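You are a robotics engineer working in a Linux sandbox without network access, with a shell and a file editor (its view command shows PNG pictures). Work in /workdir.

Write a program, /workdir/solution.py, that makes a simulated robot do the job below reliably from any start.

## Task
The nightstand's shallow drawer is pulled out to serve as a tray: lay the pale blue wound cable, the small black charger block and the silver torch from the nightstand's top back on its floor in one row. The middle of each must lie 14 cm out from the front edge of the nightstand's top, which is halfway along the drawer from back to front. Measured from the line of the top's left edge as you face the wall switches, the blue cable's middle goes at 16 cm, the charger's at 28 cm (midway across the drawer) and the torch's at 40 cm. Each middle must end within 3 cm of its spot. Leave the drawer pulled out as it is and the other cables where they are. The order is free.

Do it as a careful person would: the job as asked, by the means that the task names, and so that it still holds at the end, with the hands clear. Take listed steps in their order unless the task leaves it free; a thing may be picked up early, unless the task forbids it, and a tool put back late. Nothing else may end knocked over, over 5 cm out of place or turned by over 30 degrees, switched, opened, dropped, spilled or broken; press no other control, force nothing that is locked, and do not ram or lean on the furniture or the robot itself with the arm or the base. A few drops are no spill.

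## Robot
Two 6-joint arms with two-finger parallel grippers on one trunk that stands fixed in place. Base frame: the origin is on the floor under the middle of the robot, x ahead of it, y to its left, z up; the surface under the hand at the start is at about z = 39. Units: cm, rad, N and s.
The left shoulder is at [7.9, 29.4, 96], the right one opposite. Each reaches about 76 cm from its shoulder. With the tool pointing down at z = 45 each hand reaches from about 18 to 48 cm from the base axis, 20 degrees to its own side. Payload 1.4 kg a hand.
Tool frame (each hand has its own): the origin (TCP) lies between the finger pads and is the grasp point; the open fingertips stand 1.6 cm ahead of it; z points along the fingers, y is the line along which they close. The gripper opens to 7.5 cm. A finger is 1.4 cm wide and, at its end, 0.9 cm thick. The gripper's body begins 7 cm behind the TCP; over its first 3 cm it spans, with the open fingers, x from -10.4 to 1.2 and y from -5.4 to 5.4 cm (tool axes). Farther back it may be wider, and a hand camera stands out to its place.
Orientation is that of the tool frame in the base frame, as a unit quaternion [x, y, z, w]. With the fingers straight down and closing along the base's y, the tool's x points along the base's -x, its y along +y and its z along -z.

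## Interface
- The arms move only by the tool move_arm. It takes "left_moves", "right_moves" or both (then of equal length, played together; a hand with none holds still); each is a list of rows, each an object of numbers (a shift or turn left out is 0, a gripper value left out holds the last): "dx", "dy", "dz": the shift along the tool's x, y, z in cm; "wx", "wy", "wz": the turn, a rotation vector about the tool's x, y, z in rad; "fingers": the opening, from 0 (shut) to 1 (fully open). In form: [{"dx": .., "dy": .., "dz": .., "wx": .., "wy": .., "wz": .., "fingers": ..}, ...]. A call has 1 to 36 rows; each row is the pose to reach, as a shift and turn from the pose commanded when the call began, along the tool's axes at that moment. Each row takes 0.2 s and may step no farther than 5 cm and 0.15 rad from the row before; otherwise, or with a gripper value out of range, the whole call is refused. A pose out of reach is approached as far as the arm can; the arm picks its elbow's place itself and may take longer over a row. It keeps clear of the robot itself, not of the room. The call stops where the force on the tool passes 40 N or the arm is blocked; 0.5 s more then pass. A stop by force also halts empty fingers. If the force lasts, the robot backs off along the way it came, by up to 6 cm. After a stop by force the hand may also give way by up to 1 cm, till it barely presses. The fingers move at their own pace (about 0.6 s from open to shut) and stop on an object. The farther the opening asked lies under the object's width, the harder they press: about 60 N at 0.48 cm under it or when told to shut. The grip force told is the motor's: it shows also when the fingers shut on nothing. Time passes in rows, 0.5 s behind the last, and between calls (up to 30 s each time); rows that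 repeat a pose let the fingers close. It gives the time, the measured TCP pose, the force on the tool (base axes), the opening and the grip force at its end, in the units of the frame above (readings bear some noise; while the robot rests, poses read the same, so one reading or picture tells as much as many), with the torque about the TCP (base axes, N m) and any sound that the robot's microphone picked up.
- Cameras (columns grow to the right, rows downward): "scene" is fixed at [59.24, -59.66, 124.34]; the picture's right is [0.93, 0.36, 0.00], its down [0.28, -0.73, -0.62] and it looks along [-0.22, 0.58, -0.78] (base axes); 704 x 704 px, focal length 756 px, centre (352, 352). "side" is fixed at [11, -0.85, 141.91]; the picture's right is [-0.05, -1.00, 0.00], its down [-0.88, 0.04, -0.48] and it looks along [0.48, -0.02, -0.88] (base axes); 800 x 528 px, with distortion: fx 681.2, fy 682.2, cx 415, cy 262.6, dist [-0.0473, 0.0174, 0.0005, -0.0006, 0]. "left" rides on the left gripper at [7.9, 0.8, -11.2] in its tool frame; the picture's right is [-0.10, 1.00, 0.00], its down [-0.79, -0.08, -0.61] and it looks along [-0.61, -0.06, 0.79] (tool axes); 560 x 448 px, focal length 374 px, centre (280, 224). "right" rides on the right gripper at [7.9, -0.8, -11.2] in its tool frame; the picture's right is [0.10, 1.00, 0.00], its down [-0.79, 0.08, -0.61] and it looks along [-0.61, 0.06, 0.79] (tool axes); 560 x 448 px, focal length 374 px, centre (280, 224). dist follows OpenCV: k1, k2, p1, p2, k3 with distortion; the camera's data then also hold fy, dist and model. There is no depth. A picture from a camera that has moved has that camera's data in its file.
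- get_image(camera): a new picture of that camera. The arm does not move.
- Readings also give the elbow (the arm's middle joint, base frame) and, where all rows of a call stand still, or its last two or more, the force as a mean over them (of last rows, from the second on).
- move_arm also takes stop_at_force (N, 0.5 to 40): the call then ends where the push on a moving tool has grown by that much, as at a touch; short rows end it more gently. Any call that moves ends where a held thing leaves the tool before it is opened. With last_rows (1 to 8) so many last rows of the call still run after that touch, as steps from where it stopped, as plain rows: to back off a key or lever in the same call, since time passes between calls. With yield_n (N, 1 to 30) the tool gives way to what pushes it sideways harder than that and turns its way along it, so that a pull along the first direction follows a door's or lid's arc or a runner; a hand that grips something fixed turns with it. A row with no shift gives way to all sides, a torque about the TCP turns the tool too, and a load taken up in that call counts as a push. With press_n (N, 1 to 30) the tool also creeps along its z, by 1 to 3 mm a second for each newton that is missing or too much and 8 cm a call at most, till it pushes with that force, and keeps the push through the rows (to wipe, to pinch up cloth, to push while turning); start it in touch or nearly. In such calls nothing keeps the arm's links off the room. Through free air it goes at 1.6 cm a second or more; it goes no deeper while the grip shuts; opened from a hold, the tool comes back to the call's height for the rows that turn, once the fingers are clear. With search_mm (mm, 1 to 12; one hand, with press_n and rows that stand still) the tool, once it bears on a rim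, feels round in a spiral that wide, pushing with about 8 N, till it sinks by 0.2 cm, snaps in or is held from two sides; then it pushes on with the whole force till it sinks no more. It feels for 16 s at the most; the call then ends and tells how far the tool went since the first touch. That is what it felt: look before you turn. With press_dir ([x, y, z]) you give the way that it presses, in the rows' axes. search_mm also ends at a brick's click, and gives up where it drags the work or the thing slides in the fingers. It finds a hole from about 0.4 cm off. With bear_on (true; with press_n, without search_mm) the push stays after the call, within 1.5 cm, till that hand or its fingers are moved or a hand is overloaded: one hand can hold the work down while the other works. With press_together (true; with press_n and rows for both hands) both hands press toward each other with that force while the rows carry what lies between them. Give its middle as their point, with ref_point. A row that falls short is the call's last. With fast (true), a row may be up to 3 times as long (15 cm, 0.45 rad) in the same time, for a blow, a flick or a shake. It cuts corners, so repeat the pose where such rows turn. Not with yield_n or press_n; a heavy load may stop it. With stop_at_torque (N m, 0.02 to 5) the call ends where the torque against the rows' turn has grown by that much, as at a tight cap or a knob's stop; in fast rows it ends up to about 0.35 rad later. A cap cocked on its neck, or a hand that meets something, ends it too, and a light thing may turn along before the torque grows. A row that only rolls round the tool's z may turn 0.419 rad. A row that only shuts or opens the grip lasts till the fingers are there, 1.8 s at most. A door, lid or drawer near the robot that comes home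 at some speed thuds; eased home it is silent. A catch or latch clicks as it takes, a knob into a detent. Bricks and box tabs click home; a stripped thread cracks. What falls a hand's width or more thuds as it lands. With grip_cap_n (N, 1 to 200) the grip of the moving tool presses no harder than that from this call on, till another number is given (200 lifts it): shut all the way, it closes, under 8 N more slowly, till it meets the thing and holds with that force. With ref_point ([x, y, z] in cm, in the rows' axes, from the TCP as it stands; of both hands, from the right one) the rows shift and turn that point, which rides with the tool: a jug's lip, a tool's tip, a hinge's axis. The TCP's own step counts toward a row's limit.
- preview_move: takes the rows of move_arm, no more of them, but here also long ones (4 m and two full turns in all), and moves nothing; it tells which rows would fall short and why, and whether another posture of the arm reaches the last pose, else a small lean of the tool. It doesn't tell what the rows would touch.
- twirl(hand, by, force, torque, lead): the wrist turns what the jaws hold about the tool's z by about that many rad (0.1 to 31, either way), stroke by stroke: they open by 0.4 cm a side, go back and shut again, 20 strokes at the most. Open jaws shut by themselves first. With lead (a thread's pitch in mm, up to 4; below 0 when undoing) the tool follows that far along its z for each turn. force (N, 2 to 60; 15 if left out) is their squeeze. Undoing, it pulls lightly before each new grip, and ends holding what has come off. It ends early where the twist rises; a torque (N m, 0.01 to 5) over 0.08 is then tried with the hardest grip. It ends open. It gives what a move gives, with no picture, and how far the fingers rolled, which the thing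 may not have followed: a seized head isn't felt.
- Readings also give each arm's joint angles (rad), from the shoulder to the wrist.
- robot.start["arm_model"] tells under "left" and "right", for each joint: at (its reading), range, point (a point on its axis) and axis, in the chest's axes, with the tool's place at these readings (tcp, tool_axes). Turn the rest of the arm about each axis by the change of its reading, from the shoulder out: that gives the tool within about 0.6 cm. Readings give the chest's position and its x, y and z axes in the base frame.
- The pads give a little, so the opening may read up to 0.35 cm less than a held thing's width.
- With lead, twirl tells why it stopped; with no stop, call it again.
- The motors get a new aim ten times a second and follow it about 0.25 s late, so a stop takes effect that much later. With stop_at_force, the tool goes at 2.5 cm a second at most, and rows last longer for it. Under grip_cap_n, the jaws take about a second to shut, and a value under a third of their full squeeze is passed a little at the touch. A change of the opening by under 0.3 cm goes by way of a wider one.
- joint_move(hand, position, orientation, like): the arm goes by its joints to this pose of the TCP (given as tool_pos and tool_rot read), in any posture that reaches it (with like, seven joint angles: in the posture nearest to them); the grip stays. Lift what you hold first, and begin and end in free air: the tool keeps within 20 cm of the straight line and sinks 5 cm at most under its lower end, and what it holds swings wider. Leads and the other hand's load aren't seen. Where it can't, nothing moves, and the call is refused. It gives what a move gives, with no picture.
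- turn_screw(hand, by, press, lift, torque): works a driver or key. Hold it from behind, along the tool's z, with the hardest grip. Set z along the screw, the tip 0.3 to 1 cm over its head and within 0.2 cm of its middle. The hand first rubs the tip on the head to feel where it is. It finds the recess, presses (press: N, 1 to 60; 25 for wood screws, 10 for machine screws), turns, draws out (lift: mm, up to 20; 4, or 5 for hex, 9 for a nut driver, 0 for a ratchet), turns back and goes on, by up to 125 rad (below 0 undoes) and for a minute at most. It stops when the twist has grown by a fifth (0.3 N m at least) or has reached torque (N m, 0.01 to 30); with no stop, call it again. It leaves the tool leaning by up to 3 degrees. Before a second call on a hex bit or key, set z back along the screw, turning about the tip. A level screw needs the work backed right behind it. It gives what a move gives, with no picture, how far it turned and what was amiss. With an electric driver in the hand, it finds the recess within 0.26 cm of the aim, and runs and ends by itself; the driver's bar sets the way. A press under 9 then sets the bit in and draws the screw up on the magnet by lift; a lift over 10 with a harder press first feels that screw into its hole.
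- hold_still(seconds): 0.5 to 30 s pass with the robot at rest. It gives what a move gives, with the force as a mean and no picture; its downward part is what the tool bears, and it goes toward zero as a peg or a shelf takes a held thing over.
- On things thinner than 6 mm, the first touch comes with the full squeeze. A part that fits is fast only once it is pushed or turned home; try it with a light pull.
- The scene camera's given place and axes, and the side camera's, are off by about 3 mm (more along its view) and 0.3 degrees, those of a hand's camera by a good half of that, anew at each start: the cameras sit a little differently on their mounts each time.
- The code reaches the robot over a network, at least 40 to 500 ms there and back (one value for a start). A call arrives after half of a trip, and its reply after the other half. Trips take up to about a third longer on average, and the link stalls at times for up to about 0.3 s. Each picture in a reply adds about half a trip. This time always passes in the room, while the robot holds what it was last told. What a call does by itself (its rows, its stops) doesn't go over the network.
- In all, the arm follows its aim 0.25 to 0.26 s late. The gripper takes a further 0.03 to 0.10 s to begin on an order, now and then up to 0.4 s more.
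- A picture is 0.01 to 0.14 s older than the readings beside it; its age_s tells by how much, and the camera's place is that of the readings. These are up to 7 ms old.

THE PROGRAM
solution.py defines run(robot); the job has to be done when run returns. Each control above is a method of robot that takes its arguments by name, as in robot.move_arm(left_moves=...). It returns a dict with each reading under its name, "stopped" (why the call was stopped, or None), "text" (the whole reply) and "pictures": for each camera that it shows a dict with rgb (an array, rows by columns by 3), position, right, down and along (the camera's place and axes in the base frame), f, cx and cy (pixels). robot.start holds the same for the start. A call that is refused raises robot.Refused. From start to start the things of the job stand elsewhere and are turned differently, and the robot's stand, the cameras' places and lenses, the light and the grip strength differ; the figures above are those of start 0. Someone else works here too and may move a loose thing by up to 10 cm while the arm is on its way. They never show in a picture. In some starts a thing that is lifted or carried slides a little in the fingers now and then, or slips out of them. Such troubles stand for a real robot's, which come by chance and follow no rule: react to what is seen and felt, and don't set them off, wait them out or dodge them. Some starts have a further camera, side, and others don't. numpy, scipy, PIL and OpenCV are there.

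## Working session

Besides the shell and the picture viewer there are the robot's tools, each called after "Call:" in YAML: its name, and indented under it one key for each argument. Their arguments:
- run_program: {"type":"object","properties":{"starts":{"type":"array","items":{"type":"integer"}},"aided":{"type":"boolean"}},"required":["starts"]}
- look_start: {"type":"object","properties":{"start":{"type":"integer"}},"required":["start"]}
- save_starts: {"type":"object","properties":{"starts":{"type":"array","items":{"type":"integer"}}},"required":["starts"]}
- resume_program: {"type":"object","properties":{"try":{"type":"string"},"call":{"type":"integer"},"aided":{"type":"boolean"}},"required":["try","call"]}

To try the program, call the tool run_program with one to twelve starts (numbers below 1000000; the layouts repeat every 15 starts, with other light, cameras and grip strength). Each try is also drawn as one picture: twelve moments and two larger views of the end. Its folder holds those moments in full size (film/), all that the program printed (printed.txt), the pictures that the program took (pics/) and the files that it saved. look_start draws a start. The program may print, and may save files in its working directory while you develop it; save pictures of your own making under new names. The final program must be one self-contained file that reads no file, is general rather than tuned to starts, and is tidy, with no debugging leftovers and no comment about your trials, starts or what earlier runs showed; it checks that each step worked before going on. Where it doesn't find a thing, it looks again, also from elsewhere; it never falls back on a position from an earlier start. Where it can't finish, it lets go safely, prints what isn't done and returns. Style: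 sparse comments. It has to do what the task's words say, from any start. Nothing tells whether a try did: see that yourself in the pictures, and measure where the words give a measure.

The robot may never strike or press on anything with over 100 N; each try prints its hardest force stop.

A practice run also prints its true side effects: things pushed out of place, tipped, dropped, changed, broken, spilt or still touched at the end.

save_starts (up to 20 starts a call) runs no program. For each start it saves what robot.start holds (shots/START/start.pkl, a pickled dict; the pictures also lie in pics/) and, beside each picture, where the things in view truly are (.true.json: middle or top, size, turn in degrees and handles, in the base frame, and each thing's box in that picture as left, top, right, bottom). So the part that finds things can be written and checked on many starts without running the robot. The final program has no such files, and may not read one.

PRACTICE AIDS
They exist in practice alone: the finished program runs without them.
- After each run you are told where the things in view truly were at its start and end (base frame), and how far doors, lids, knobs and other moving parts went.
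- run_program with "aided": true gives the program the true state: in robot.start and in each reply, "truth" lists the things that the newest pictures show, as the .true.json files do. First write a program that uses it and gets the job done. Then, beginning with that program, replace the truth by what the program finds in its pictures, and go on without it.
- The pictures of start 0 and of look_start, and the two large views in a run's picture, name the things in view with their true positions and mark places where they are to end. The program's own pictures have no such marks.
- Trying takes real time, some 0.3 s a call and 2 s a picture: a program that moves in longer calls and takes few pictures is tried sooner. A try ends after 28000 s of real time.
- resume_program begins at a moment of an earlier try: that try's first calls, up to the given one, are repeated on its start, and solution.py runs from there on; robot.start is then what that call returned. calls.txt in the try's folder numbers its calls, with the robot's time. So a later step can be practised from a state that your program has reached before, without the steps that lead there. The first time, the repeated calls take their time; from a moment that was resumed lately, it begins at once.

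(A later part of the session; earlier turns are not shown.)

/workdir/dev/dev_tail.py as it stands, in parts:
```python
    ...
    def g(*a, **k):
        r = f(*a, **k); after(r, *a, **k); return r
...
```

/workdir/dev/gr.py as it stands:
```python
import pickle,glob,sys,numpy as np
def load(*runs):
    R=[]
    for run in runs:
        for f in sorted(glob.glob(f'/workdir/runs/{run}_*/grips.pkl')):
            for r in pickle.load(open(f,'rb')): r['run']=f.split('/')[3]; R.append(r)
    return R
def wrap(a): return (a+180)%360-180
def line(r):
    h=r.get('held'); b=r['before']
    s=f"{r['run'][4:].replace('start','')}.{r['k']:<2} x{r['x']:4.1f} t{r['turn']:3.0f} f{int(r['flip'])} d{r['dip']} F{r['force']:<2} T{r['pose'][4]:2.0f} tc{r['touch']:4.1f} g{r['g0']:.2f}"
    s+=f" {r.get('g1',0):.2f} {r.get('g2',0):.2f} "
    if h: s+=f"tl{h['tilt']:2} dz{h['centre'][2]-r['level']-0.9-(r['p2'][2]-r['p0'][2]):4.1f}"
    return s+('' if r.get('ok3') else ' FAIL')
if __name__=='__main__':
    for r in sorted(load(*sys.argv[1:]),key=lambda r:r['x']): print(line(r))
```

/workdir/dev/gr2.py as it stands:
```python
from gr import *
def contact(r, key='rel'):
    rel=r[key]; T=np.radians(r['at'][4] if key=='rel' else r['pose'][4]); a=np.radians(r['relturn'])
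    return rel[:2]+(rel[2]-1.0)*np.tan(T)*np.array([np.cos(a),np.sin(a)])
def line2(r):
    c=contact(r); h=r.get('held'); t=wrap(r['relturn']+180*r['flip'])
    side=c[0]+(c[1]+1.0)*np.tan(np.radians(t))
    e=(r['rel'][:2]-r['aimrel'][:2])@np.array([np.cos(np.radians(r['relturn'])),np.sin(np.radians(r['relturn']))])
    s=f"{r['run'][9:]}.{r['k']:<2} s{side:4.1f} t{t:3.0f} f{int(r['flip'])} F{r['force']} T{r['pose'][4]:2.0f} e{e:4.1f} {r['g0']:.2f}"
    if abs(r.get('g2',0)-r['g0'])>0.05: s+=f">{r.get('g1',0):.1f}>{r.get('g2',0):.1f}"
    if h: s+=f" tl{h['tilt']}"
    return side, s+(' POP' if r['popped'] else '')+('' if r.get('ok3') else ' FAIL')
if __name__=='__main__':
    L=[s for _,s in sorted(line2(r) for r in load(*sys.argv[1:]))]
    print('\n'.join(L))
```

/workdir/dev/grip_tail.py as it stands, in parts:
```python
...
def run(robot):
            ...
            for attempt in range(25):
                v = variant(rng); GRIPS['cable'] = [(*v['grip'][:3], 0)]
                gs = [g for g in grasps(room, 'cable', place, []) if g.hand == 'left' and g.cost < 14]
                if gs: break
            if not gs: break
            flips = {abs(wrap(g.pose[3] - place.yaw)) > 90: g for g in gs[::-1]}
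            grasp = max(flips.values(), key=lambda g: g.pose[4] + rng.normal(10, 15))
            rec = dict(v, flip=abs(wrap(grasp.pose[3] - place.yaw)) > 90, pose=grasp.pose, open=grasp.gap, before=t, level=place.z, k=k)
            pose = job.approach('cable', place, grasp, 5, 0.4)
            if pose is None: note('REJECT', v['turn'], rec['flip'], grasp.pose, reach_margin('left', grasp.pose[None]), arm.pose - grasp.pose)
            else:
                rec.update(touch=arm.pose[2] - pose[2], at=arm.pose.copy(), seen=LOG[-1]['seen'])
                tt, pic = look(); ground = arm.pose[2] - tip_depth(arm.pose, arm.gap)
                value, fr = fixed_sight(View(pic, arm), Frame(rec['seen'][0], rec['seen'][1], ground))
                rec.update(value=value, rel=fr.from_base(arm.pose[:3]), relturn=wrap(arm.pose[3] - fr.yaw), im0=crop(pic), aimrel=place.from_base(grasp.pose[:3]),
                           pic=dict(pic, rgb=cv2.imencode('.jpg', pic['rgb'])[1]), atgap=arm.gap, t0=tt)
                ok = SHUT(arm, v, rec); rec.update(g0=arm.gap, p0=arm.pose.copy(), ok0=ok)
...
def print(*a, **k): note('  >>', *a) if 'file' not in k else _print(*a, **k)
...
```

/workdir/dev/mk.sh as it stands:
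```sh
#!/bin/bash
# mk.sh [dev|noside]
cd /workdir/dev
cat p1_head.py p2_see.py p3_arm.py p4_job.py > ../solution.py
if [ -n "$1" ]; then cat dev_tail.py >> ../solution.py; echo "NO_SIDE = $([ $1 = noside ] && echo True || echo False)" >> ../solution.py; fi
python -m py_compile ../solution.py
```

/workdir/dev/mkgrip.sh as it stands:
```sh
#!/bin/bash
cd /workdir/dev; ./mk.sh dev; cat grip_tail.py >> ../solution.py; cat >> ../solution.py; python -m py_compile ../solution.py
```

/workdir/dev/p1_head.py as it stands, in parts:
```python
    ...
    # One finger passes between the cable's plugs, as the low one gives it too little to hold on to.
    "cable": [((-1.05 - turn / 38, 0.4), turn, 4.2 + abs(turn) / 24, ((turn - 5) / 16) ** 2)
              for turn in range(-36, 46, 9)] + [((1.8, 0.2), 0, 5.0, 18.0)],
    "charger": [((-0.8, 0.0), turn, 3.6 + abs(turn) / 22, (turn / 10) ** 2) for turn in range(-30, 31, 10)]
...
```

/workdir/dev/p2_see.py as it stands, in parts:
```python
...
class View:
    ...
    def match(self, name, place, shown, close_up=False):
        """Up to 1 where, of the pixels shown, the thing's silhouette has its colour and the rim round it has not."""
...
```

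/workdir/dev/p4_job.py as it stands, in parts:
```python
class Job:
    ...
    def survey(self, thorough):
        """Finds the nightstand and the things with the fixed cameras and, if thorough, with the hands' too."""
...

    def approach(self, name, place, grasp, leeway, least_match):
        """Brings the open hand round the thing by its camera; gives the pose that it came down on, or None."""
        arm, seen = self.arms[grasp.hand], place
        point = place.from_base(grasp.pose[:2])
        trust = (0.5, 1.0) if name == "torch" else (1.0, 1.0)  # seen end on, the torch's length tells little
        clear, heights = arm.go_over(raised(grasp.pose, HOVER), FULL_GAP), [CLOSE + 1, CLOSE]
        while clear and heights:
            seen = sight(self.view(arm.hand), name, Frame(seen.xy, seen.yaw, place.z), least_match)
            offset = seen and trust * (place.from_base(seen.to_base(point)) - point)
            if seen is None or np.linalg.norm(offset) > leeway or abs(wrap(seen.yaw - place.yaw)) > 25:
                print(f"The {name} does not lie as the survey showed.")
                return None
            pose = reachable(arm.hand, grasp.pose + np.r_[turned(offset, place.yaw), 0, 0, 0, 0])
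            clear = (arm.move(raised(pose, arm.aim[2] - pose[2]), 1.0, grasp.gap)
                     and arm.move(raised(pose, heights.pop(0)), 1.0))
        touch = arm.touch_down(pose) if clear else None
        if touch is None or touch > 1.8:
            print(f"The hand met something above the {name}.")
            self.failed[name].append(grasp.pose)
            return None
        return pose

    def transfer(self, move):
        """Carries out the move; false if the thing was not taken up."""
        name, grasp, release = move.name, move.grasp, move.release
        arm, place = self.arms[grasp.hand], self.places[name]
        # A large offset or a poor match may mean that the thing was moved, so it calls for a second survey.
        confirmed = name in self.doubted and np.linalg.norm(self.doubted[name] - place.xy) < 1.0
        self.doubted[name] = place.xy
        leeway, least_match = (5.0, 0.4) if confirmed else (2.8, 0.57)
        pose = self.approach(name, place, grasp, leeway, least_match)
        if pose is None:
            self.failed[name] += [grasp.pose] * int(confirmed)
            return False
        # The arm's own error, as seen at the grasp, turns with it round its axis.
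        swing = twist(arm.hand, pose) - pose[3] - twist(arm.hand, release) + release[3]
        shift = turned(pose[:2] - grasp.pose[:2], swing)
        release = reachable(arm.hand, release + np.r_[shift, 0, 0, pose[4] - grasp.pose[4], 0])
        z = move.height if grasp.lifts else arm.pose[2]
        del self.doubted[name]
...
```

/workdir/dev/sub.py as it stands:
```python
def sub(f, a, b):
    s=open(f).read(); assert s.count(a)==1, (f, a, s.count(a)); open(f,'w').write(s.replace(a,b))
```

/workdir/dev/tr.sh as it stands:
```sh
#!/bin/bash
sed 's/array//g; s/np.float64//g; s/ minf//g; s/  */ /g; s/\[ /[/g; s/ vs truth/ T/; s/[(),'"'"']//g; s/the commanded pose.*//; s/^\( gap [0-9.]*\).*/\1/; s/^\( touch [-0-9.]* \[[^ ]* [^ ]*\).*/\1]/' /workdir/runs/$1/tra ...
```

```bash
cd /workdir/dev; cat sub.py; python - <<'E'
from sub import sub
sub('p1_head.py', '''((turn - 5) / 16) ** 2)
              for turn in range(-36, 46, 9)]''', '''((turn - 12) / 13) ** 2)
              for turn in range(-33, 49, 9)]''')
E
grep -n -A1 '"cable": \[((' p1_head.py; ./mk.sh; cat build.py; time python tplan.py | sed 's/| /\n      /g' | grep -v 'tor\|cha'
```

```text
def sub(f, a, b):
    s=open(f).read(); assert s.count(a)==1, (f, a, s.count(a)); open(f,'w').write(s.replace(a,b))
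115:    "cable": [((-1.05 - turn / 38, 0.4), turn, 4.2 + abs(turn) / 24, ((turn - 12) / 13) ** 2)
116-              for turn in range(-33, 49, 9)] + [((1.8, 0.2), 0, 5.0, 18.0)],
import types,sys
def mod(parts=('p1_head','p2_see')):
    m=types.ModuleType('sol'); sys.modules['sol']=m
    exec(compile(''.join(open(f'/workdir/dev/{p}.py').read() for p in parts),'sol','exec'),m.__dict__); return m
      cab l h-74 t20 l0 sq5 g7.5 c3+2 m3.3 y39 Z60
      cab l h25 t0 l0 sq5 g7.5 c0+0 m2.9 y-2 Z60
      cab l h57 t12 l0 sq5 g7.5 c1+1 m3.8 y-160 Z60
      cab l h40 t4 l0 sq5 g7.5 c1+1 m3.3 y3 Z60
      cab l h-47 t24 l0 sq12 g7.5 c6+0 m3.2 y125 Z60
      cab l h-66 t12 l0 sq5 g7.5 c1+0 m3.8 y-43 Z60
      cab l h-2 t32 l0 sq5 g7.5 c3+1 m1.9 y-149 Z60
      cab l h-40 t28 l0 sq5 g7.5 c2+1 m3.1 y133 Z60
      cab l h-43 t12 l0 sq5 g7.5 c1+0 m3.7 y130 Z60
      cab l h-38 t28 l0 sq5 g7.5 c2+0 m3.2 y135 Z60
      cab l h2 t16 l0 sq5 g7.5 c1+1 m3.3 y35 Z60
      cab l h-127 t-8 l4 sq-2 g7.5 c6+1 m1.6 y-103 Z60
      cab l h-74 t24 l4 sq8 g7.5 c7+0 m3.6 y123 Z60
      cab l h12 t24 l0 sq5 g7.5 c2+1 m2.8 y135 Z60
      cab l h-44 t28 l0 sq16 g7.5 c15+2 m1.6 y33 Z60
real	2m22.466s
user	1m57.545s
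sys	0m4.395s
```

```bash
cd /workdir/dev; python - <<'E'
from gr2 import *
R=[r for r in load('057','058','059','060','061','062') if r['force']==20]
for r in sorted(R,key=lambda r:-r['touch'])[:26]: print(r['run'][:3], line2(r)[1] if 'relturn' in r else line(r), 'touch %.2f'%r['touch'])
print(len(R))
for r in R:
    if not r.get('ok3') and 'after' in r: print(r['run'][:3], r['run'][9:], r['k'], 'moved %.1f'%np.linalg.norm(np.array(r['after']['centre'])-r['before']['centre']), 'tilt', r['after']['tilt'])
E
```

```text
062 61214.9  s 2.3 t 33 f0 F20 T32 e 2.9 2.58 tl8 touch 1.71
059 14.17 s-6.8 t-61 f1 F20 T40 e 1.2 0.00 FAIL touch 1.69
057 0.22 x 0.0 t 17 f1 d4 F20 T20 tc 1.7 g0.00 0.00 0.00  FAIL touch 1.69
059 14.0  s 2.3 t 29 f0 F20 T32 e 1.9 0.00 FAIL touch 1.37
062 61214.1  s 0.2 t 22 f0 F20 T36 e 1.1 2.64 tl4 touch 0.98
062 61214.3  s-0.9 t 37 f0 F20 T32 e 0.1 2.58 tl9 touch 0.93
062 61214.15 s-0.2 t 34 f0 F20 T36 e 0.6 0.00 POP FAIL touch 0.91
062 61214.11 s-0.6 t 39 f0 F20 T32 e 0.3 2.51 tl9 touch 0.89
062 61214.13 s-0.2 t 17 f0 F20 T32 e 1.0 2.64 tl8 touch 0.89
062 61214.14 s-0.2 t 14 f0 F20 T36 e 0.9 0.00 POP FAIL touch 0.85
062 61214.6  s-0.1 t  8 f0 F20 T32 e 0.8 2.81 tl2 touch 0.85
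062 61214.4  s-0.6 t 30 f0 F20 T36 e 0.5 2.66 tl8 touch 0.84
062 61214.8  s-0.4 t 29 f0 F20 T36 e 0.7 2.48 tl8 touch 0.83
062 90000.6  s-2.2 t-25 f1 F20 T16 e 1.0 2.50 tl9 touch 0.83
062 61214.5  s-0.1 t 23 f0 F20 T36 e 0.9 2.67 tl8 touch 0.81
062 61214.12 s-0.2 t 24 f0 F20 T32 e 0.8 2.73 tl2 touch 0.77
062 61214.2  s-0.7 t 29 f0 F20 T32 e 0.4 2.66 tl8 touch 0.76
062 61214.10 s-0.6 t 31 f0 F20 T36 e 0.4 2.46 tl8 touch 0.73
062 61214.7  s-0.3 t-25 f0 F20 T36 e 0.5 1.91>0.0>0.0 FAIL touch 0.71
062 61214.0  s-1.3 t 41 f0 F20 T32 e-0.2 2.38 tl9 touch 0.64
062 50022.2  s 1.1 t 55 f0 F20 T 0 e 0.6 0.00 POP FAIL touch 0.62
059 14.19 s-1.8 t-39 f1 F20 T36 e-0.5 2.68>2.7>2.6 tl7 touch 0.57
062 50022.1  s 1.6 t 58 f0 F20 T 4 e 0.7 2.60 tl10 POP touch 0.56
062 50022.14 s 0.9 t 46 f0 F20 T24 e 0.9 2.65 tl7 touch 0.46
062 50022.10 s 1.8 t 46 f0 F20 T28 e 1.5 2.66>2.6>2.6 tl6 touch 0.45
059 2.12 s 0.4 t 33 f0 F20 T40 e 0.4 2.70 tl7 touch 0.34
148
057 0 15 moved 2.1 tilt 10
057 0 20 moved 1.6 tilt 10
057 0 22 moved 0.0 tilt 10
057 2 8 moved 0.8 tilt 10
057 2 14 moved 3.2 tilt 10
057 2 16 moved 2.3 tilt 10
057 8 6 moved 0.3 tilt 10
057 8 7 moved 0.2 tilt 10
057 8 9 moved 4.5 tilt 10
057 8 21 moved 4.8 tilt 16
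057 8 22 moved 13.3 tilt 10
058 13 4 moved 1.7 tilt 10
058 13 5 moved 2.6 tilt 10
058 13 11 moved 2.6 tilt 10
058 2 1 moved 1.4 tilt 10
058 2 6 moved 1.5 tilt 10
058 2 8 moved 9.6 tilt 176
058 8 6 moved 1.7 tilt 10
058 8 7 moved 0.8 tilt 10
058 8 8 moved 0.2 tilt 10
058 8 11 moved 1.6 tilt 10
059 14 0 moved 3.3 tilt 10
059 14 17 moved 3.0 tilt 10
062 50022 0 moved 3.4 tilt 10
062 50022 2 moved 5.0 tilt 10
062 50022 3 moved 0.5 tilt 10
062 50022 5 moved 5.6 tilt 10
062 50022 15 moved 2.2 tilt 10
062 50022 17 moved 0.7 tilt 10
062 61214 7 moved 0.3 tilt 10
062 61214 14 moved 1.1 tilt 10
062 61214 15 moved 3.2 tilt 10
062 90000 2 moved 1.3 tilt 10
062 90000 3 moved 0.9 tilt 10
062 90000 11 moved 1.6 tilt 10
062 90000 12 moved 2.0 tilt 10
062 90000 15 moved 1.0 tilt 10
```

```bash
cd /workdir/runs; python - <<'E'
import glob,re,collections
D=collections.defaultdict(list)
for f in sorted(glob.glob('0[45]*_start*/trace.txt')):
    if int(f[:3])>54: continue
    L=open(f).read().split('\n'); name=None
    for i,l in enumerate(L):
        if 'sight' in l and i+1<len(L) and L[i+1].strip().startswith('touch'):
            m=re.match(r'\s*touch ([-\d.]+)',L[i+1]); g=re.match(r'\s*gap ([\d.]+)',L[i+2]) if i+2<len(L) else None
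            if m: D['all'].append((float(m.group(1)), g and float(g.group(1)), f[:16]))
v=sorted(D['all'],key=lambda x:-x[0]); print(len(v)); print(v[:30])
E
```

```text
254
[(4.26, None, '050_start61205/t'), (3.99, None, '050_start61205/t'), (3.31, None, '050_start61204/t'), (2.46, None, '050_start61201/t'), (1.53, 2.43, '050_start61201/t'), (1.26, 3.5, '050_start61205/t'), (1.13, 3.48, '047_start61201/t'), (1.06, 3.51, '053_start50024/t'), (0.96, 2.92, '045_start82507/t'), (0.93, 3.51, '046_start61214/t'), (0.89, 2.92, '050_start61211/t'), (0.85, 2.84, '050_start61201/t'), (0.77, 0.01, '051_start61201/t'), (0.73, 3.49, '048_start61210/t'), (0.71, 2.56, '050_start61201/t'), (0.71, 3.52, '050_start61206/t'), (0.68, 3.48, '050_start61206/t'), (0.67, 3.46, '050_start61207/t'), (0.64, 3.46, '046_start82506/t'), (0.63, 3.52, '051_start61206/t'), (0.55, 2.91, '048_start61204/t'), (0.52, 2.91, '050_start61204/t'), (0.49, 3.03, '050_start61201/t'), (0.46, 3.51, '050_start61204/t'), (0.28, 3.52, '048_start61200/t'), (0.28, 2.57, '048_start61201/t'), (0.28, 2.91, '049_start61210/t'), (0.27, 2.86, '046_start61214/t'), (0.25, 2.34, '046_start50022/t'), (0.25, 2.89, '051_start50023/t')]
```

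```bash
cd /workdir/dev; python - <<'E'
from sub import sub
sub('p4_job.py','''    def approach(self, name, place, grasp, leeway, least_match):
        """Brings the open hand round the thing by its camera; gives the pose that it came down on, or None."""
        arm, seen = self.arms[grasp.hand], place
''','''    def approach(self, name, place, grasp, confirmed):
        """Brings the open hand round the thing by its camera; gives the pose that it came down on, or None."""
        # A large offset, a poor match or an early touch may mean that the thing was moved, till a survey confirms it.
        leeway, least_match, highest_touch = (5.0, 0.4, 1.8) if confirmed else (2.8, 0.57, 1.2)
        arm, seen = self.arms[grasp.hand], place
''')
sub('p4_job.py','touch is None or touch > 1.8:','touch is None or touch > highest_touch:')
sub('p4_job.py','''        # A large offset or a poor match may mean that the thing was moved, so it calls for a second survey.
''','')
sub('p4_job.py','''        leeway, least_match = (5.0, 0.4) if confirmed else (2.8, 0.57)
        pose = self.approach(name, place, grasp, leeway, least_match)
''','''        pose = self.approach(name, place, grasp, confirmed)
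''')
sub('grip_tail.py',"job.approach('cable', place, grasp, 5, 0.4)","job.approach('cable', place, grasp, True)")
E
./mk.sh; awk 'length>120{print FILENAME": "FNR}' ../solution.py; python -m pyflakes ../solution.py 2>&1 | head; wc -l ../solution.py; ./mk.sh dev
```

```text
python3.13: No module named pyflakes
1016 ../solution.py
```

Call:
run_program:
  starts: [50022,61214,90008,61211,61204,61201]
  aided: true

```text
start 50022: the program ran to its end; ended at 368 s after 219 calls; force stops 0; side effects: none; picture: runs/063_start50022/film.png
truly, at the start (base frame, cm): charger middle [56.7, 12.0, 53.1], turned -90.0 degrees; nightstand drawer top [38.0, 5.1, 39.0], turned -90.0 degrees; torch middle [67.6, -17.1, 54.2], turned 0.0 degrees; wound cable middle [58.6, 22.3, 52.9], turned 85.0 degrees; wound cable middle [60.4, -2.1, 53.4], turned -139.0 degrees; wound cable middle [46.8, -12.9, 40.1], turned -90.0 degrees; nightstand drawer middle [40.0, 5.1, 41.9], slid to 30.0 (shut 0.0, open 30.0); small plug middle [61.8, 5.4, 52.3], turned 123.0 degrees; nightstand drawer ring middle [20.8, 5.1, 43.5], turned to 0.0 degrees (shut 0.0, open 100.0); wide plug middle [73.3, -8.2, 52.4], turned -171.0 degrees; handset middle [36.4, -52.7, 60.6], turned -90.0 degrees
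truly, at the end (base frame, cm): charger middle [37.6, 5.8, 40.1], turned -129.0 degrees; nightstand drawer top [38.0, 5.1, 39.0], turned -90.0 degrees; torch middle [39.1, -6.5, 41.2], turned 37.0 degrees; wound cable middle [37.8, 16.0, 39.9], turned 6.0 degrees; handset cord middle [12.2, -58.3, 55.9]; hash key middle [32.3, -62.8, 58.5], slid to -0.0 (shut 0.0, open 0.2); zero key middle [32.3, -60.6, 58.5], slid to -0.0 (shut 0.0, open 0.2); star key middle [32.3, -58.4, 58.5], slid to -0.0 (shut 0.0, open 0.2); nine key middle [34.7, -62.8, 58.5], slid to -0.0 (shut 0.0, open 0.2); eight key middle [34.7, -60.6, 58.5], slid to -0.0 (shut 0.0, open 0.2); seven key middle [34.7, -58.4, 58.5], slid to -0.0 (shut 0.0, open 0.2)
truly, parts that move: nightstand drawer slides from 0 (shut) to 300 (open) mm: 300 at the start, 299.9 to 300 on the way, 300 at the end; nightstand drawer ring turns from 0 (shut) to 100 (open) degrees: 0 at the start, 0 to 0 on the way, 0 at the end; hash key slides from 0 (shut) to 2 (open) mm: -0 at the start, -0 to -0 on the way, -0 at the end; zero key slides from 0 (shut) to 2 (open) mm: -0 at the start, -0 to -0 on the way, -0 at the end; star key slides from 0 (shut) to 2 (open) mm: -0 at the start, -0 to -0 on the way, -0 at the end; nine key slides from 0 (shut) to 2 (open) mm: -0 at the start, -0 to -0 on the way, -0 at the end; eight key slides from 0 (shut) to 2 (open) mm: -0 at the start, -0 to -0 on the way, -0 at the end; seven key slides from 0 (shut) to 2 (open) mm: -0 at the start, -0 to -0 on the way, -0 at the end
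Done: the torch lies 1.2 cm from its spot.
Done: the cable lies 0.9 cm from its spot.
Done: the charger lies 1.0 cm from its spot.

start 61214: the program ran to its end; ended at 351 s after 234 calls; force stops 0; side effects: none; picture: runs/063_start61214/film.png
truly, at the start (base frame, cm): charger middle [61.7, 7.0, 53.1], turned -90.0 degrees; nightstand drawer top [43.0, 0.0, 39.0], turned -90.0 degrees; torch middle [67.7, -22.6, 54.2], turned 0.0 degrees; wound cable middle [60.5, 15.8, 52.9], turned -83.0 degrees; wound cable middle [65.4, -7.1, 53.4], turned -139.0 degrees; nightstand drawer ring middle [25.8, 0.0, 43.5], turned to 0.0 degrees (shut 0.0, open 100.0); nightstand drawer middle [45.0, 0.0, 41.9], slid to 30.0 (shut 0.0, open 30.0); wound cable middle [51.8, -17.9, 40.1], turned -90.0 degrees; handset middle [41.4, -57.7, 60.6], turned -90.0 degrees; small plug middle [66.8, 0.3, 52.3], turned 123.0 degrees
truly, at the end (base frame, cm): charger middle [43.1, 0.3, 40.1], turned -144.0 degrees; nightstand drawer top [43.0, 0.0, 39.0], turned -90.0 degrees; torch middle [43.6, -11.6, 41.2], turned 35.0 degrees; wound cable middle [43.3, 11.9, 39.9], turned 22.0 degrees; handset cord middle [17.2, -63.3, 55.9]; star key middle [37.3, -63.4, 58.5], slid to -0.0 (shut 0.0, open 0.2); zero key middle [37.3, -65.6, 58.5], slid to -0.0 (shut 0.0, open 0.2)
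truly, parts that move: nightstand drawer ring turns from 0 (shut) to 100 (open) degrees: 0 at the start, 0 to 0 on the way, 0 at the end; nightstand drawer slides from 0 (shut) to 300 (open) mm: 300 at the start, 299.6 to 300 on the way, 299.6 at the end; star key slides from 0 (shut) to 2 (open) mm: -0 at the start, -0 to -0 on the way, -0 at the end; zero key slides from 0 (shut) to 2 (open) mm: -0 at the start, -0 to -0 on the way, -0 at the end; night light switch turns from -4 (shut) to 4 (open) degrees: -4.5 at the start, -4.5 to -4.5 on the way, -4.5 at the end; window bed lamp switch turns from -4 (shut) to 4 (open) degrees: -4.5 at the start, -4.5 to -4.5 on the way, -4.5 at the end; wall bed lamp switch turns from -4 (shut) to 4 (open) degrees: -4.5 at the start, -4.5 to -4.5 on the way, -4.5 at the end; one key slides from 0 (shut) to 2 (open) mm: -0 at the start, -0 to -0 on the way, -0 at the end
The torch does not lie as the survey showed.
The right arm was stopped: stopped in row 4 (right hand): the held thing left the tool; the commanded pose is now the measured one
The fingers got no firm hold of the torch.
Done: the torch lies 0.6 cm from its spot.
Done: the cable lies 0.3 cm from its spot.
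Done: the charger lies 0.2 cm from its spot.

start 90008: the program ran to its end; ended at 305 s after 204 calls; force stops 0; side effects: none; picture: runs/063_start90008/film.png
truly, at the start (base frame, cm): charger middle [51.7, 12.0, 53.1], turned -90.0 degrees; nightstand drawer top [33.0, 5.1, 39.0], turned -90.0 degrees; torch middle [64.1, -16.0, 54.2], turned 0.0 degrees; wound cable middle [53.4, 22.2, 52.9], turned 125.0 degrees; small plug middle [56.8, 5.4, 52.3], turned 123.0 degrees; nightstand drawer middle [35.0, 5.1, 41.9], slid to 30.0 (shut 0.0, open 30.0); wound cable middle [55.4, -2.1, 53.4], turned -139.0 degrees; wide plug middle [68.3, -8.2, 52.4], turned -171.0 degrees
truly, at the end (base frame, cm): charger middle [32.7, 4.3, 40.1], turned -124.0 degrees; nightstand drawer top [33.0, 5.1, 39.0], turned -90.0 degrees; torch middle [32.8, -6.8, 41.2], turned 28.0 degrees; wound cable middle [33.8, 17.6, 39.9], turned 125.0 degrees; handset cord middle [7.2, -58.3, 55.9]; hash key middle [27.3, -62.8, 58.5], slid to -0.0 (shut 0.0, open 0.2); zero key middle [27.3, -60.6, 58.5], slid to -0.0 (shut 0.0, open 0.2); star key middle [27.3, -58.4, 58.5], slid to -0.0 (shut 0.0, open 0.2); nine key middle [29.7, -62.8, 58.5], slid to -0.0 (shut 0.0, open 0.2); eight key middle [29.7, -60.6, 58.5], slid to -0.0 (shut 0.0, open 0.2); seven key middle [29.7, -58.4, 58.5], slid to -0.0 (shut 0.0, open 0.2); handset middle [31.4, -52.7, 60.6], turned -90.0 degrees; six key middle [32.1, -62.8, 58.5], slid to -0.0 (shut 0.0, open 0.2); five key middle [32.1, -60.6, 58.5], slid to -0.0 (shut 0.0, open 0.2); four key middle [32.1, -58.4, 58.5], slid to -0.0 (shut 0.0, open 0.2); telephone middle [31.5, -57.5, 57.1], turned -90.0 degrees
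truly, parts that move: nightstand drawer slides from 0 (shut) to 300 (open) mm: 300 at the start, 300 to 300 on the way, 300 at the end; hash key slides from 0 (shut) to 2 (open) mm: -0 at the start, -0 to -0 on the way, -0 at the end; zero key slides from 0 (shut) to 2 (open) mm: -0 at the start, -0 to -0 on the way, -0 at the end; star key slides from 0 (shut) to 2 (open) mm: -0 at the start, -0 to -0 on the way, -0 at the end; nine key slides from 0 (shut) to 2 (open) mm: -0 at the start, -0 to -0 on the way, -0 at the end; eight key slides from 0 (shut) to 2 (open) mm: -0 at the start, -0 to -0 on the way, -0 at the end; seven key slides from 0 (shut) to 2 (open) mm: -0 at the start, -0 to -0 on the way, -0 at the end; six key slides from 0 (shut) to 2 (open) mm: -0 at the start, -0 to -0 on the way, -0 at the end
The right arm was stopped: stopped in row 4 (right hand): the held thing left the tool; the commanded pose is now the measured one
The fingers got no firm hold of the torch.
Done: the torch lies 0.2 cm from its spot.
Done: the cable lies 1.0 cm from its spot.
Done: the charger lies 0.5 cm from its spot.

start 61211: the program ran to its end; ended at 310 s after 169 calls; force stops 0; side effects: none; picture: runs/063_start61211/film.png
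truly, at the start (base frame, cm): charger middle [51.7, 2.0, 53.1], turned -90.0 degrees; nightstand drawer top [33.0, -5.0, 39.0], turned -90.0 degrees; torch middle [61.7, -29.4, 54.2], turned 0.0 degrees; wound cable middle [53.2, 10.8, 52.9], turned -121.0 degrees; wound cable middle [55.4, -12.1, 53.4], turned -139.0 degrees; small plug middle [56.8, -4.6, 52.3], turned 123.0 degrees; wound cable middle [41.8, -22.9, 40.1], turned -90.0 degrees; wide plug middle [68.3, -18.2, 52.4], turned -171.0 degrees; nightstand drawer middle [35.0, -5.0, 41.9], slid to 30.0 (shut 0.0, open 30.0); telephone line middle [61.9, -52.9, 54.4]; handset middle [31.4, -62.7, 60.6], turned -90.0 degrees
truly, at the end (base frame, cm): charger middle [33.4, -4.1, 40.1], turned -167.0 degrees; nightstand drawer top [33.0, -5.0, 39.0], turned -90.0 degrees; torch middle [32.9, -16.1, 41.2], turned 34.0 degrees; wound cable middle [32.9, 7.6, 39.9], turned -77.0 degrees; handset cord middle [7.2, -68.3, 55.9]; star key middle [27.3, -68.4, 58.5], slid to -0.0 (shut 0.0, open 0.2); handset middle [31.4, -62.7, 60.6], turned -90.0 degrees; zero key middle [27.3, -70.6, 58.5], slid to -0.0 (shut 0.0, open 0.2); hash key middle [27.3, -72.8, 58.5], slid to -0.0 (shut 0.0, open 0.2); seven key middle [29.7, -68.4, 58.5], slid to -0.0 (shut 0.0, open 0.2); eight key middle [29.7, -70.6, 58.5], slid to -0.0 (shut 0.0, open 0.2); nine key middle [29.7, -72.8, 58.5], slid to -0.0 (shut 0.0, open 0.2); four key middle [32.1, -68.4, 58.5], slid to -0.0 (shut 0.0, open 0.2); telephone middle [31.5, -67.5, 57.1], turned -90.0 degrees; five key middle [32.1, -70.6, 58.5], slid to -0.0 (shut 0.0, open 0.2); six key middle [32.1, -72.8, 58.5], slid to -0.0 (shut 0.0, open 0.2)
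truly, parts that move: nightstand drawer slides from 0 (shut) to 300 (open) mm: 300 at the start, 299.9 to 300 on the way, 299.9 at the end; star key slides from 0 (shut) to 2 (open) mm: -0 at the start, -0 to -0 on the way, -0 at the end; zero key slides from 0 (shut) to 2 (open) mm: -0 at the start, -0 to -0 on the way, -0 at the end; hash key slides from 0 (shut) to 2 (open) mm: -0 at the start, -0 to -0 on the way, -0 at the end; seven key slides from 0 (shut) to 2 (open) mm: -0 at the start, -0 to -0 on the way, -0 at the end; eight key slides from 0 (shut) to 2 (open) mm: -0 at the start, -0 to -0 on the way, -0 at the end; nine key slides from 0 (shut) to 2 (open) mm: -0 at the start, -0 to -0 on the way, -0 at the end; four key slides from 0 (shut) to 2 (open) mm: -0 at the start, -0 to -0 on the way, -0 at the end
Done: the torch lies 0.5 cm from its spot.
Done: the cable lies 0.2 cm from its spot.
Done: the charger lies 0.7 cm from its spot.

start 61204: the program ran to its end; ended at 309 s after 211 calls; force stops 0; side effects: none; picture: runs/063_start61204/film.png
truly, at the start (base frame, cm): charger middle [56.7, 7.0, 53.1], turned -90.0 degrees; nightstand drawer top [38.0, 0.0, 39.0], turned -90.0 degrees; torch middle [65.3, -18.3, 54.2], turned 0.0 degrees; wound cable middle [58.0, 19.9, 52.9], turned 103.0 degrees; wound cable middle [60.4, -7.1, 53.4], turned -139.0 degrees; small plug middle [61.8, 0.3, 52.3], turned 123.0 degrees; nightstand drawer middle [40.0, 0.0, 41.9], slid to 30.0 (shut 0.0, open 30.0); wound cable middle [46.8, -17.9, 40.1], turned -90.0 degrees; wide plug middle [73.3, -13.2, 52.4], turned -171.0 degrees
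truly, at the end (base frame, cm): charger middle [38.1, 0.5, 40.1], turned -144.0 degrees; nightstand drawer top [38.0, 0.0, 39.0], turned -90.0 degrees; torch middle [39.0, -11.3, 41.2], turned 28.0 degrees; wound cable middle [38.4, 12.7, 39.9], turned 120.0 degrees; handset cord middle [12.2, -63.3, 55.9]; star key middle [32.3, -63.4, 58.5], slid to -0.0 (shut 0.0, open 0.2); zero key middle [32.3, -65.6, 58.5], slid to -0.0 (shut 0.0, open 0.2); hash key middle [32.3, -67.8, 58.5], slid to -0.0 (shut 0.0, open 0.2); seven key middle [34.7, -63.4, 58.5], slid to -0.0 (shut 0.0, open 0.2); handset middle [36.4, -57.7, 60.6], turned -90.0 degrees; eight key middle [34.7, -65.6, 58.5], slid to -0.0 (shut 0.0, open 0.2); nine key middle [34.7, -67.8, 58.5], slid to -0.0 (shut 0.0, open 0.2); four key middle [37.1, -63.4, 58.5], slid to -0.0 (shut 0.0, open 0.2); five key middle [37.1, -65.6, 58.5], slid to -0.0 (shut 0.0, open 0.2); six key middle [37.1, -67.8, 58.5], slid to -0.0 (shut 0.0, open 0.2); telephone middle [36.5, -62.5, 57.1], turned -90.0 degrees
truly, parts that move: nightstand drawer slides from 0 (shut) to 300 (open) mm: 300 at the start, 299.9 to 300 on the way, 299.9 at the end; star key slides from 0 (shut) to 2 (open) mm: -0 at the start, -0 to -0 on the way, -0 at the end; zero key slides from 0 (shut) to 2 (open) mm: -0 at the start, -0 to -0 on the way, -0 at the end; hash key slides from 0 (shut) to 2 (open) mm: -0 at the start, -0 to -0 on the way, -0 at the end; seven key slides from 0 (shut) to 2 (open) mm: -0 at the start, -0 to -0 on the way, -0 at the end; eight key slides from 0 (shut) to 2 (open) mm: -0 at the start, -0 to -0 on the way, -0 at the end; nine key slides from 0 (shut) to 2 (open) mm: -0 at the start, -0 to -0 on the way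, -0 at the end; four key slides from 0 (shut) to 2 (open) mm: -0 at the start, -0 to -0 on the way, -0 at the end
Done: the torch lies 1.3 cm from its spot.
Done: the cable lies 0.6 cm from its spot.
Done: the charger lies 0.5 cm from its spot.

start 61201: the program ran to its end; ended at 403 s after 219 calls; force stops 0; side effects: none; picture: runs/063_start61201/film.png
truly, at the start (base frame, cm): charger middle [51.7, 7.0, 53.1], turned -90.0 degrees; nightstand drawer top [33.0, 0.0, 39.0], turned -90.0 degrees; torch middle [63.4, -23.1, 54.2], turned 0.0 degrees; wound cable middle [50.1, 16.4, 52.9], turned 13.0 degrees; wound cable middle [55.4, -7.1, 53.4], turned -139.0 degrees; small plug middle [56.8, 0.4, 52.3], turned 123.0 degrees; wound cable middle [41.8, -17.9, 40.1], turned -90.0 degrees; nightstand drawer middle [35.0, 0.0, 41.9], slid to 30.0 (shut 0.0, open 30.0); wide plug middle [68.3, -13.2, 52.4], turned -171.0 degrees; nightstand drawer ring middle [15.8, 0.0, 43.5], turned to 0.0 degrees (shut 0.0, open 100.0)
truly, at the end (base frame, cm): charger middle [33.5, 1.0, 40.1], turned -132.0 degrees; nightstand drawer top [33.0, 0.0, 39.0], turned -90.0 degrees; torch middle [33.2, -11.9, 41.2], turned 29.0 degrees; wound cable middle [33.5, 12.0, 39.9], turned 8.0 degrees; handset cord middle [7.2, -63.3, 55.9]; star key middle [27.3, -63.4, 58.5], slid to -0.0 (shut 0.0, open 0.2); zero key middle [27.3, -65.6, 58.5], slid to -0.0 (shut 0.0, open 0.2); hash key middle [27.3, -67.8, 58.5], slid to -0.0 (shut 0.0, open 0.2); seven key middle [29.7, -63.4, 58.5], slid to -0.0 (shut 0.0, open 0.2); eight key middle [29.7, -65.6, 58.5], slid to -0.0 (shut 0.0, open 0.2); handset middle [31.4, -57.7, 60.6], turned -90.0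 degrees; four key middle [32.1, -63.4, 58.5], slid to -0.0 (shut 0.0, open 0.2); telephone middle [31.5, -62.5, 57.1], turned -90.0 degrees; one key middle [34.5, -63.4, 58.5], slid to -0.0 (shut 0.0, open 0.2)
truly, parts that move: nightstand drawer slides from 0 (shut) to 300 (open) mm: 300 at the start, 300 to 300 on the way, 300 at the end; nightstand drawer ring turns from 0 (shut) to 100 (open) degrees: 0 at the start, 0 to 0 on the way, 0 at the end; star key slides from 0 (shut) to 2 (open) mm: -0 at the start, -0 to -0 on the way, -0 at the end; zero key slides from 0 (shut) to 2 (open) mm: -0 at the start, -0 to -0 on the way, -0 at the end; seven key slides from 0 (shut) to 2 (open) mm: -0 at the start, -0 to -0 on the way, -0 at the end; eight key slides from 0 (shut) to 2 (open) mm: -0 at the start, -0 to -0 on the way, -0 at the end; four key slides from 0 (shut) to 2 (open) mm: -0 at the start, -0 to -0 on the way, -0 at the end; one key slides from 0 (shut) to 2 (open) mm: -0 at the start, -0 to -0 on the way, -0 at the end
The torch does not lie as the survey showed.
Done: the torch lies 0.3 cm from its spot.
Done: the cable lies 0.8 cm from its spot.
Done: the charger lies 1.5 cm from its spot.
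```

```bash
cd /workdir/dev; for s in 61214 90008 50022; do echo == $s; ./tr.sh 063_start$s | cut -c1-330; done; grep -A1 -h 'touch' ../runs/063_*/trace.txt | grep gap | awk '{printf "%s ", $2}'
```

```text
== 61214

#2 survey torch [67.3 -22.9]-0 e0.5/-0 cable [60.3 15.7]-85 e0.2/-2 charg [61.5 7. ]-3 e0.2/-3 D [43.0 0.0 39.0]
 plan torch r [64.9 -22.9 53.9 -0.2 40.  0. ] 6.6 [41.3 -6.  40.9 59.8] 14 #3 sight None T None;
 >> The torch does not lie as the survey showed.
#5 survey torch [74.3 -19. ]4 e0.3/0 cable [60.3 15.6]-85 e0.2/-2 charg [61.5 7. ]-3 e0.2/-3 D [43.0 0.0 39.0]
 plan torch r [67.3 -19.5 54.1 4.4 52.  7. ] 6.6 [59.8 -22.3 54.1 4.4] 28 #6 sight [-0.1 -0.1] 4 1.1 T [-0.4 -0.3] 4; #7 sight [-0.3 0.1] 0 1.0 T [-0.6 -0.2] 5; touch 0.44 [0.1 -0.]; gap 2.86; carry 2.86 z 55; touch 0.06 [0.1 0.2]; gap 6.63;
#9 survey torch [67.7 -21.7]7 e0.5/-0 cable [60.3 15.7]-86 e0.2/-3 charg [61.5 7. ]-3 e0.2/-3 D [43.0 0.0 39.0]
 plan torch r [64.4 -22.1 53.9 6.9 40.  0. ] 6.6 [40.7 -6.8 40.9 56.9] 14 #10 sight [0.5 0.1] 2 0.7 T [0.  -0.2] 2; #11 sight [-0. 0.] 0 0.6 T [0.  -0.1] 2; touch 0.25 [0.3 -0.1]; gap 2.9; carry 2.9 z 55; carry 2.9 z 59; carry 2.9 z 61; carry 2.9 z 44; touch 0.34 [0.7 0.5]; gap 6.55;
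#13 survey torch [43.3 -4.2]53 m7.8 e0.4/-0 cable [60.3 15.7]-86 e0.2/-3 charg [61.5 7.1]-3 e0.2/-3 D [43.0 0.0 39.0]
 plan torch r [43.4 -4.1 41.  52.9 28.  0. ] 6.6 [43.3 -11.9 41.  32.9] 14 #14 sight [1.2 -0.2] 5 0.0 T [1.  0.1] 5; #15 sight [0.4 0.2] 0 -0.0 T [1.3 0.4] 6; touch 0.13 [0. -0.]; gap 2.89;
 >> The right arm was stopped: stopped in row 4 right hand: the held thing left the tool;  carry 0.01 z 45;
 >> The fingers got no firm hold of the torch. gap 6.57;
#17 survey torch [42.3 -5. ]48 m7.0 e0.6/1 cable [60.2 15.7]-86 e0.3/-3 charg [61.4 7.1]-4 e0.3/-4 D [43.0 0.0 39.0]
 plan torch r [41.5 -6.  41.  47.9 16.  0. ] 6.6 [41.5 -12.8 41.  37.9] 10 #18 sight [1.2 0.1] 5 -0.1 T [0.7 0.4] 6; #19 sight [0.5 0.2] -1 -0.3 T [1.2 0.6] 5; touch -0.1 [-0. 0.1]; gap 2.91; carry 2.91 z 43; carry 2.91 z 46; touch -0.06 [0.4 0.1]; gap 6.61;
#21 survey torch [43.3 -11.7]35 m0.8 e0.3/-0 cable [60.2 15.7]-86 e0.3/-3 charg [61.4 7. ]-4 e0.3/-4 D [43.0 0.0 39.0]
 plan cable l [60.2 18.1 54.3 -47.4 28.  4. ] 7.5 [40.3 10.9 41.3 52.6] 16
 plan charger l [60.2 7.1 53.9 -3.8 40.  0. ] 6.0 [41.8 1.  40.9 -53.8] 9 #22 sight [1.2 -1.4] 9 1.1 T [0.9 -1.4] 5; #23 sight [-0.4 0. ] 2 1.0 T [0.5 -1.4] 7; touch 1.13 [0.1 -0.1]; gap 3.51; carry 3.51 z 57; carry 3.51 z 60; carry 3.51 z 45; touch 1.23 [0. -0.1]; gap 6.02;
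#25 survey torch [43. -11.8]35 m0.6 e0.6/0 cable [60.2 15.7]-86 e0.3/-3 charg [42.6 0.2]-55 m0.2 e0.6/-1 D [43.0 0.0 39.0]
 plan cable l [60.1 18.1 54.3 -46.7 28.  4. ] 7.5 [40.3 10.9 41.3 53.3] 16 #26 sight [1.7 0.6] 5 0.0 T [1.6 0.3] 2; #27 sight [-0.5 -0.2] -2 0.4 T [1.1 0.1] 0; touch 0.76 [-0.1 0.]; gap 2.59; carry 2.59 z 57; carry 2.59 z 60; carry 2.59 z 45; touch 0.45 [-0.2 0.2]; gap 7.45;
#29 survey torch [43.1 -11.8]35 m0.6 e0.6/0 cable [42.8 11.9]20 m0.3 e0.5/-2 charg [42.6 0.2]-55 m0.2 e0.5/-1 D [43.0 0.0 39.0]
 >> Done: the torch lies 0.6 cm from its spot.
 >> Done: the cable lies 0.3 cm from its spot.
 >> Done: the charger lies 0.2 cm from its spot.

== 90008

#2 survey torch [64.2 -16.1]1 e0.2/1 cable [53.6 22.1]123 e0.2/-2 charg [52. 12.2]-1 e0.3/-1 D [33.0 5.1 39.0]
 plan torch r [61.9 -16.1 54.  0.9 36.  0. ] 6.6 [32.4 -2.9 41.  50.9] 12 #3 sight [0.1 -0.1] -1 -0.4 T [0.2 -0.2] 0; #4 sight [-0.1 -0. ] 0 -0.3 T [0.1 -0.2] 0; touch -0.51 [0.4 -0.]; gap 2.91; carry 2.91 z 55;
 >> The right arm was stopped: stopped in row 4 right hand: the held thing left the tool;  carry 0.0 z 60;
 >> The fingers got no firm hold of the torch. gap 6.57;
#6 survey torch [61.6 -16.5]0 e0.2/1 cable [53.6 22. ]122 e0.3/-3 charg [52. 12.2]-1 e0.3/-1 D [33.0 5.1 39.0]
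 plan torch r [59.3 -16.5 54.  0.1 28.  0. ] 6.6 [32.3 -2.9 41.  50.1] 11 #7 sight [-0.1 -0.2] -1 -0.2 T [0.  -0.3] 1; #8 sight [-0.1 0.1] 0 -0.2 T [-0.1 -0.2] 0; touch -0.46 [0.3 0.1]; gap 2.89; carry 2.89 z 55; carry 2.91 z 59; carry 2.9 z 61; carry 2.9 z 44; touch 0.62 [0.5 0.6]; gap 6.58;
#10 survey torch [34.7 -1.1]49 m6.2 e0.3/1 cable [53.6 22.1]121 e0.2/-4 charg [52. 12.1]-0 e0.3/-0 D [33.0 5.1 39.0]
 plan torch r [33.1 -2.8 40.9 48.8 8.  0. ] 6.6 [31.1 -8.2 40.9 28.8] 5 #11 sight [0.1 0.5] 0 -0.5 T [0.3 0.4] 1; #12 sight [0.3 -0. ] 0 -0.6 T [0.6 0.3] 1; touch -0.13 [0.2 0.2]; gap 2.89; carry 2.89 z 43; carry 2.89 z 46; touch -0.15 [0.1 0.]; gap 6.61;
#14 survey torch [33.1 -6.8]28 m0.3 e0.3/0 cable [53.5 22.1]121 e0.2/-4 charg [52. 12.2]-2 e0.3/-2 D [33.0 5.1 39.0]
 plan cable l [53.9 20.7 54.  -47.3 12.  0. ] 7.5 [33.6 15.5 41.  -47.3] 1
 plan charger l [51.2 12.2 54.  -1.9 12.  0. ] 6.8 [32.5 5.3 41.  -31.9] 1 #15 sight [-0.4 -0.1] 3 -0.4 T [-0.2 0.1] 1; #16 sight [0.1 -0.1] 0 -0.6 T [-0.1 0. ] 1; touch -0.47 [0.1 -0.1]; gap 3.51; carry 3.51 z 56; carry 3.51 z 60; carry 3.51 z 61; carry 3.51 z 45; touch -0.52 [-0.1 -0.]; gap 6.8;
#18 survey torch [33. -6.9]29 m0.2 e0.3/1 cable [53.5 22.1]121 e0.2/-4 charg [32.6 4.5]-35 m0.7 e0.2/-1 D [33.0 5.1 39.0]
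 plan cable l [53.9 20.7 54.  -47.5 12.  0. ] 7.5 [33.6 15.5 41.  -47.5] 1 #19 sight [-1.  -0.2] 3 0.1 T [-0.9 -0.2] -1; #20 sight [0.5 -0. ] 0 -0.6 T [-0.4 -0.2] -1; touch -0.37 [0.2 0.]; gap 2.96; carry 2.93 z 56; carry 2.93 z 60; carry 2.88 z 61; carry 2.77 z 45; touch -0.21 [-0.2 0.1]; gap 7.5;
#22 survey torch [33.1 -6.9]29 m0.2 e0.4/1 cable [34. 17.5]123 m1.0 e0.2/-2 charg [32.7 4.6]-36 m0.5 e0.3/-2 D [33.0 5.1 39.0]
 >> Done: the torch lies 0.2 cm from its spot.
 >> Done: the cable lies 1.0 cm from its spot.
 >> Done: the charger lies 0.5 cm from its spot.

== 50022

#2 survey torch [66.9 -16.8]1 e0.8/1 cable [58.2 22.6]82 e0.6/-3 charg [56.4 12.4]-2 e0.5/-2 D [38.0 5.1 39.0]
 plan torch r [64.2 -16.8 54.3 1.3 40.  7. ] 6.6 [35.9 -0.7 41.3 51.3] 14 #3 sight [-0.  -0.5] -3 -0.4 T [-0.8 -0.1] -1; #4 sight [0. -0.] 0 -0.5 T [-0.7 -0.1] -1; touch -1.01 [0.2 -0.1]; gap 2.85; carry 2.85 z 54; carry 2.84 z 59; carry 2.84 z 61; carry 2.84 z 44; touch -0.73 [0.4 0.4]; gap 6.56;
#6 survey torch [38.3 2.5]56 m9.2 e0.4/0 cable [58.1 22.6]81 e0.6/-4 charg [56.4 12.4]-3 e0.5/-3 D [38.0 5.1 39.0]
 plan torch r [37.  0.5 41.  56.4 20.  0. ] 6.6 [36.6 -4.4 41.  46.4] 15 #7 sight [0.4 -0.3] -1 -0.6 T [0.5 0.1] 0; #8 sight [0.4 -0.1] 0 -0.6 T [0.8 0. ] 0; touch -0.3 [0.1 0.1]; gap 2.93; carry 2.92 z 43; touch -0.01 [0.2 0.2]; gap 6.64;
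#10 survey torch [38.3 -2.3]47 m4.5 e0.4/-0 cable [58.2 22.6]82 e0.5/-3 charg [56.3 12.4]-2 e0.5/-2 D [38.0 5.1 39.0]
 plan torch r [36.7 -4.  41.  46.8 12.  0. ] 6.6 [36.4 -8.1 41.  36.8] 7 #11 sight [0.  -0.6] 0 -0.4 T [0.1 -0.2] 0; #12 sight [0.1 0.1] 0 -0.5 T [0.2 -0.2] -1; touch -0.3 [0.1 0.1]; gap 2.87; carry 2.87 z 43; touch -0.33 [0.5 0.3]; gap 6.58;
#14 survey torch [38.6 -6.3]36 m1.1 e0.6/-1 cable [58.2 22.6]83 e0.5/-2 charg [56.3 12.4]-2 e0.5/-2 D [38.0 5.1 39.0]
 plan cable l [57.5 21.4 54.3 -76.1 24.  4. ] 7.5 [37.7 16.  41.3 -46.1] 6
 plan charger l [55.4 12.4 54.  -1.9 20.  0. ] 6.8 [36.8 5.9 41.  -41.9] 2 #15 sight [1. -1.] -2 0.1 T [0.6 -0.6] -4; #16 sight [0.1 -0.1] 1 -0.1 T [0.7 -0.7] -4; touch 0.21 [0.2 -0.1]; gap 3.49; carry 3.49 z 57; carry 3.49 z 60; carry 3.48 z 60; carry 3.48 z 45; touch 0.43 [-0. -0.]; gap 6.86;
#18 survey torch [38.6 -6.3]37 m1.2 e0.5/-0 cable [58.2 22.6]81 e0.5/-4 charg [37.2 6.2]-47 m0.9 e0.6/-8 D [38.0 5.1 39.0]
 plan cable l [57.4 21.5 54.2 102.4 -8.  -4. ] 7.5 [36.3 17.8 41.2 12.4] 7 #19 sight [-0.7 -0.4] -1 0.1 T [-0.3 -0. ] -5; #20 sight [-0.4 0.1] 1 0.2 T [-0.7 0.1] -3; touch -0.6 [0.3 -0.]; gap 3.18; carry 3.18 z 56; carry 3.18 z 60; carry 2.87 z 61; carry 2.87 z 45; touch 0.08 [-0.3 0.1]; gap 7.51;
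#22 survey torch [38.7 -6.3]37 m1.2 e0.5/-0 cable [37.6 16.5]4 m0.9 e0.5/-2 charg [37.2 6.2]-46 m1.0 e0.6/-7 D [38.0 5.1 39.0]
 >> Done: the torch lies 1.2 cm from its spot.
 >> Done: the cable lies 0.9 cm from its spot.
 >> Done: the charger lies 1.0 cm from its spot.

2.85 6.56 2.93 6.64 2.87 6.58 3.49 6.86 3.18 7.51 2.87 6.63 2.91 6.57 2.93 6.59 3.08 7.43 3.45 6.74 2.89 6.59 2.84 6.57 3.48 6.78 2.77 7.5 3.14 7.46 2.91 6.61 2.96 6.62 3.55 6.01 2.99 7.49 2.86 6.63 2.9 6.55 2.89 2.91 6.61 3.51 6.02 2.59 7.45 2.91 2.89 6.58 2.89 6.61 3.51 6.8 2.96 7.5 
```

```bash
cd /workdir/dev; ./mk.sh; cp ../solution.py final_v5.py; mkdir -p old/v5; cp p1_head.py p2_see.py p3_arm.py p4_job.py old/v5/; md5sum ../solution.py; grep -n 'truth\|pickle\|open(' ../solution.py; python - <<'E'
import ast,re
s=open('/workdir/solution.py').read(); t=ast.parse(s)
names=set()
for n in ast.walk(t):
    if isinstance(n,(ast.FunctionDef,ast.ClassDef)): names.add(n.name)
    if isinstance(n,ast.Name) and isinstance(n.ctx,ast.Store): names.add(n.id)
    if isinstance(n,ast.arg): names.add(n.arg)
    if isinstance(n,ast.Attribute) and isinstance(n.ctx,ast.Store): names.add(n.attr)
print('used once:',[n for n in names if len(re.findall(r'\b'+n+r'\b',s))<2])
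E
```

```text
bb3da054a47b492c7992922e277ed567  ../solution.py
used once: ['run']
```

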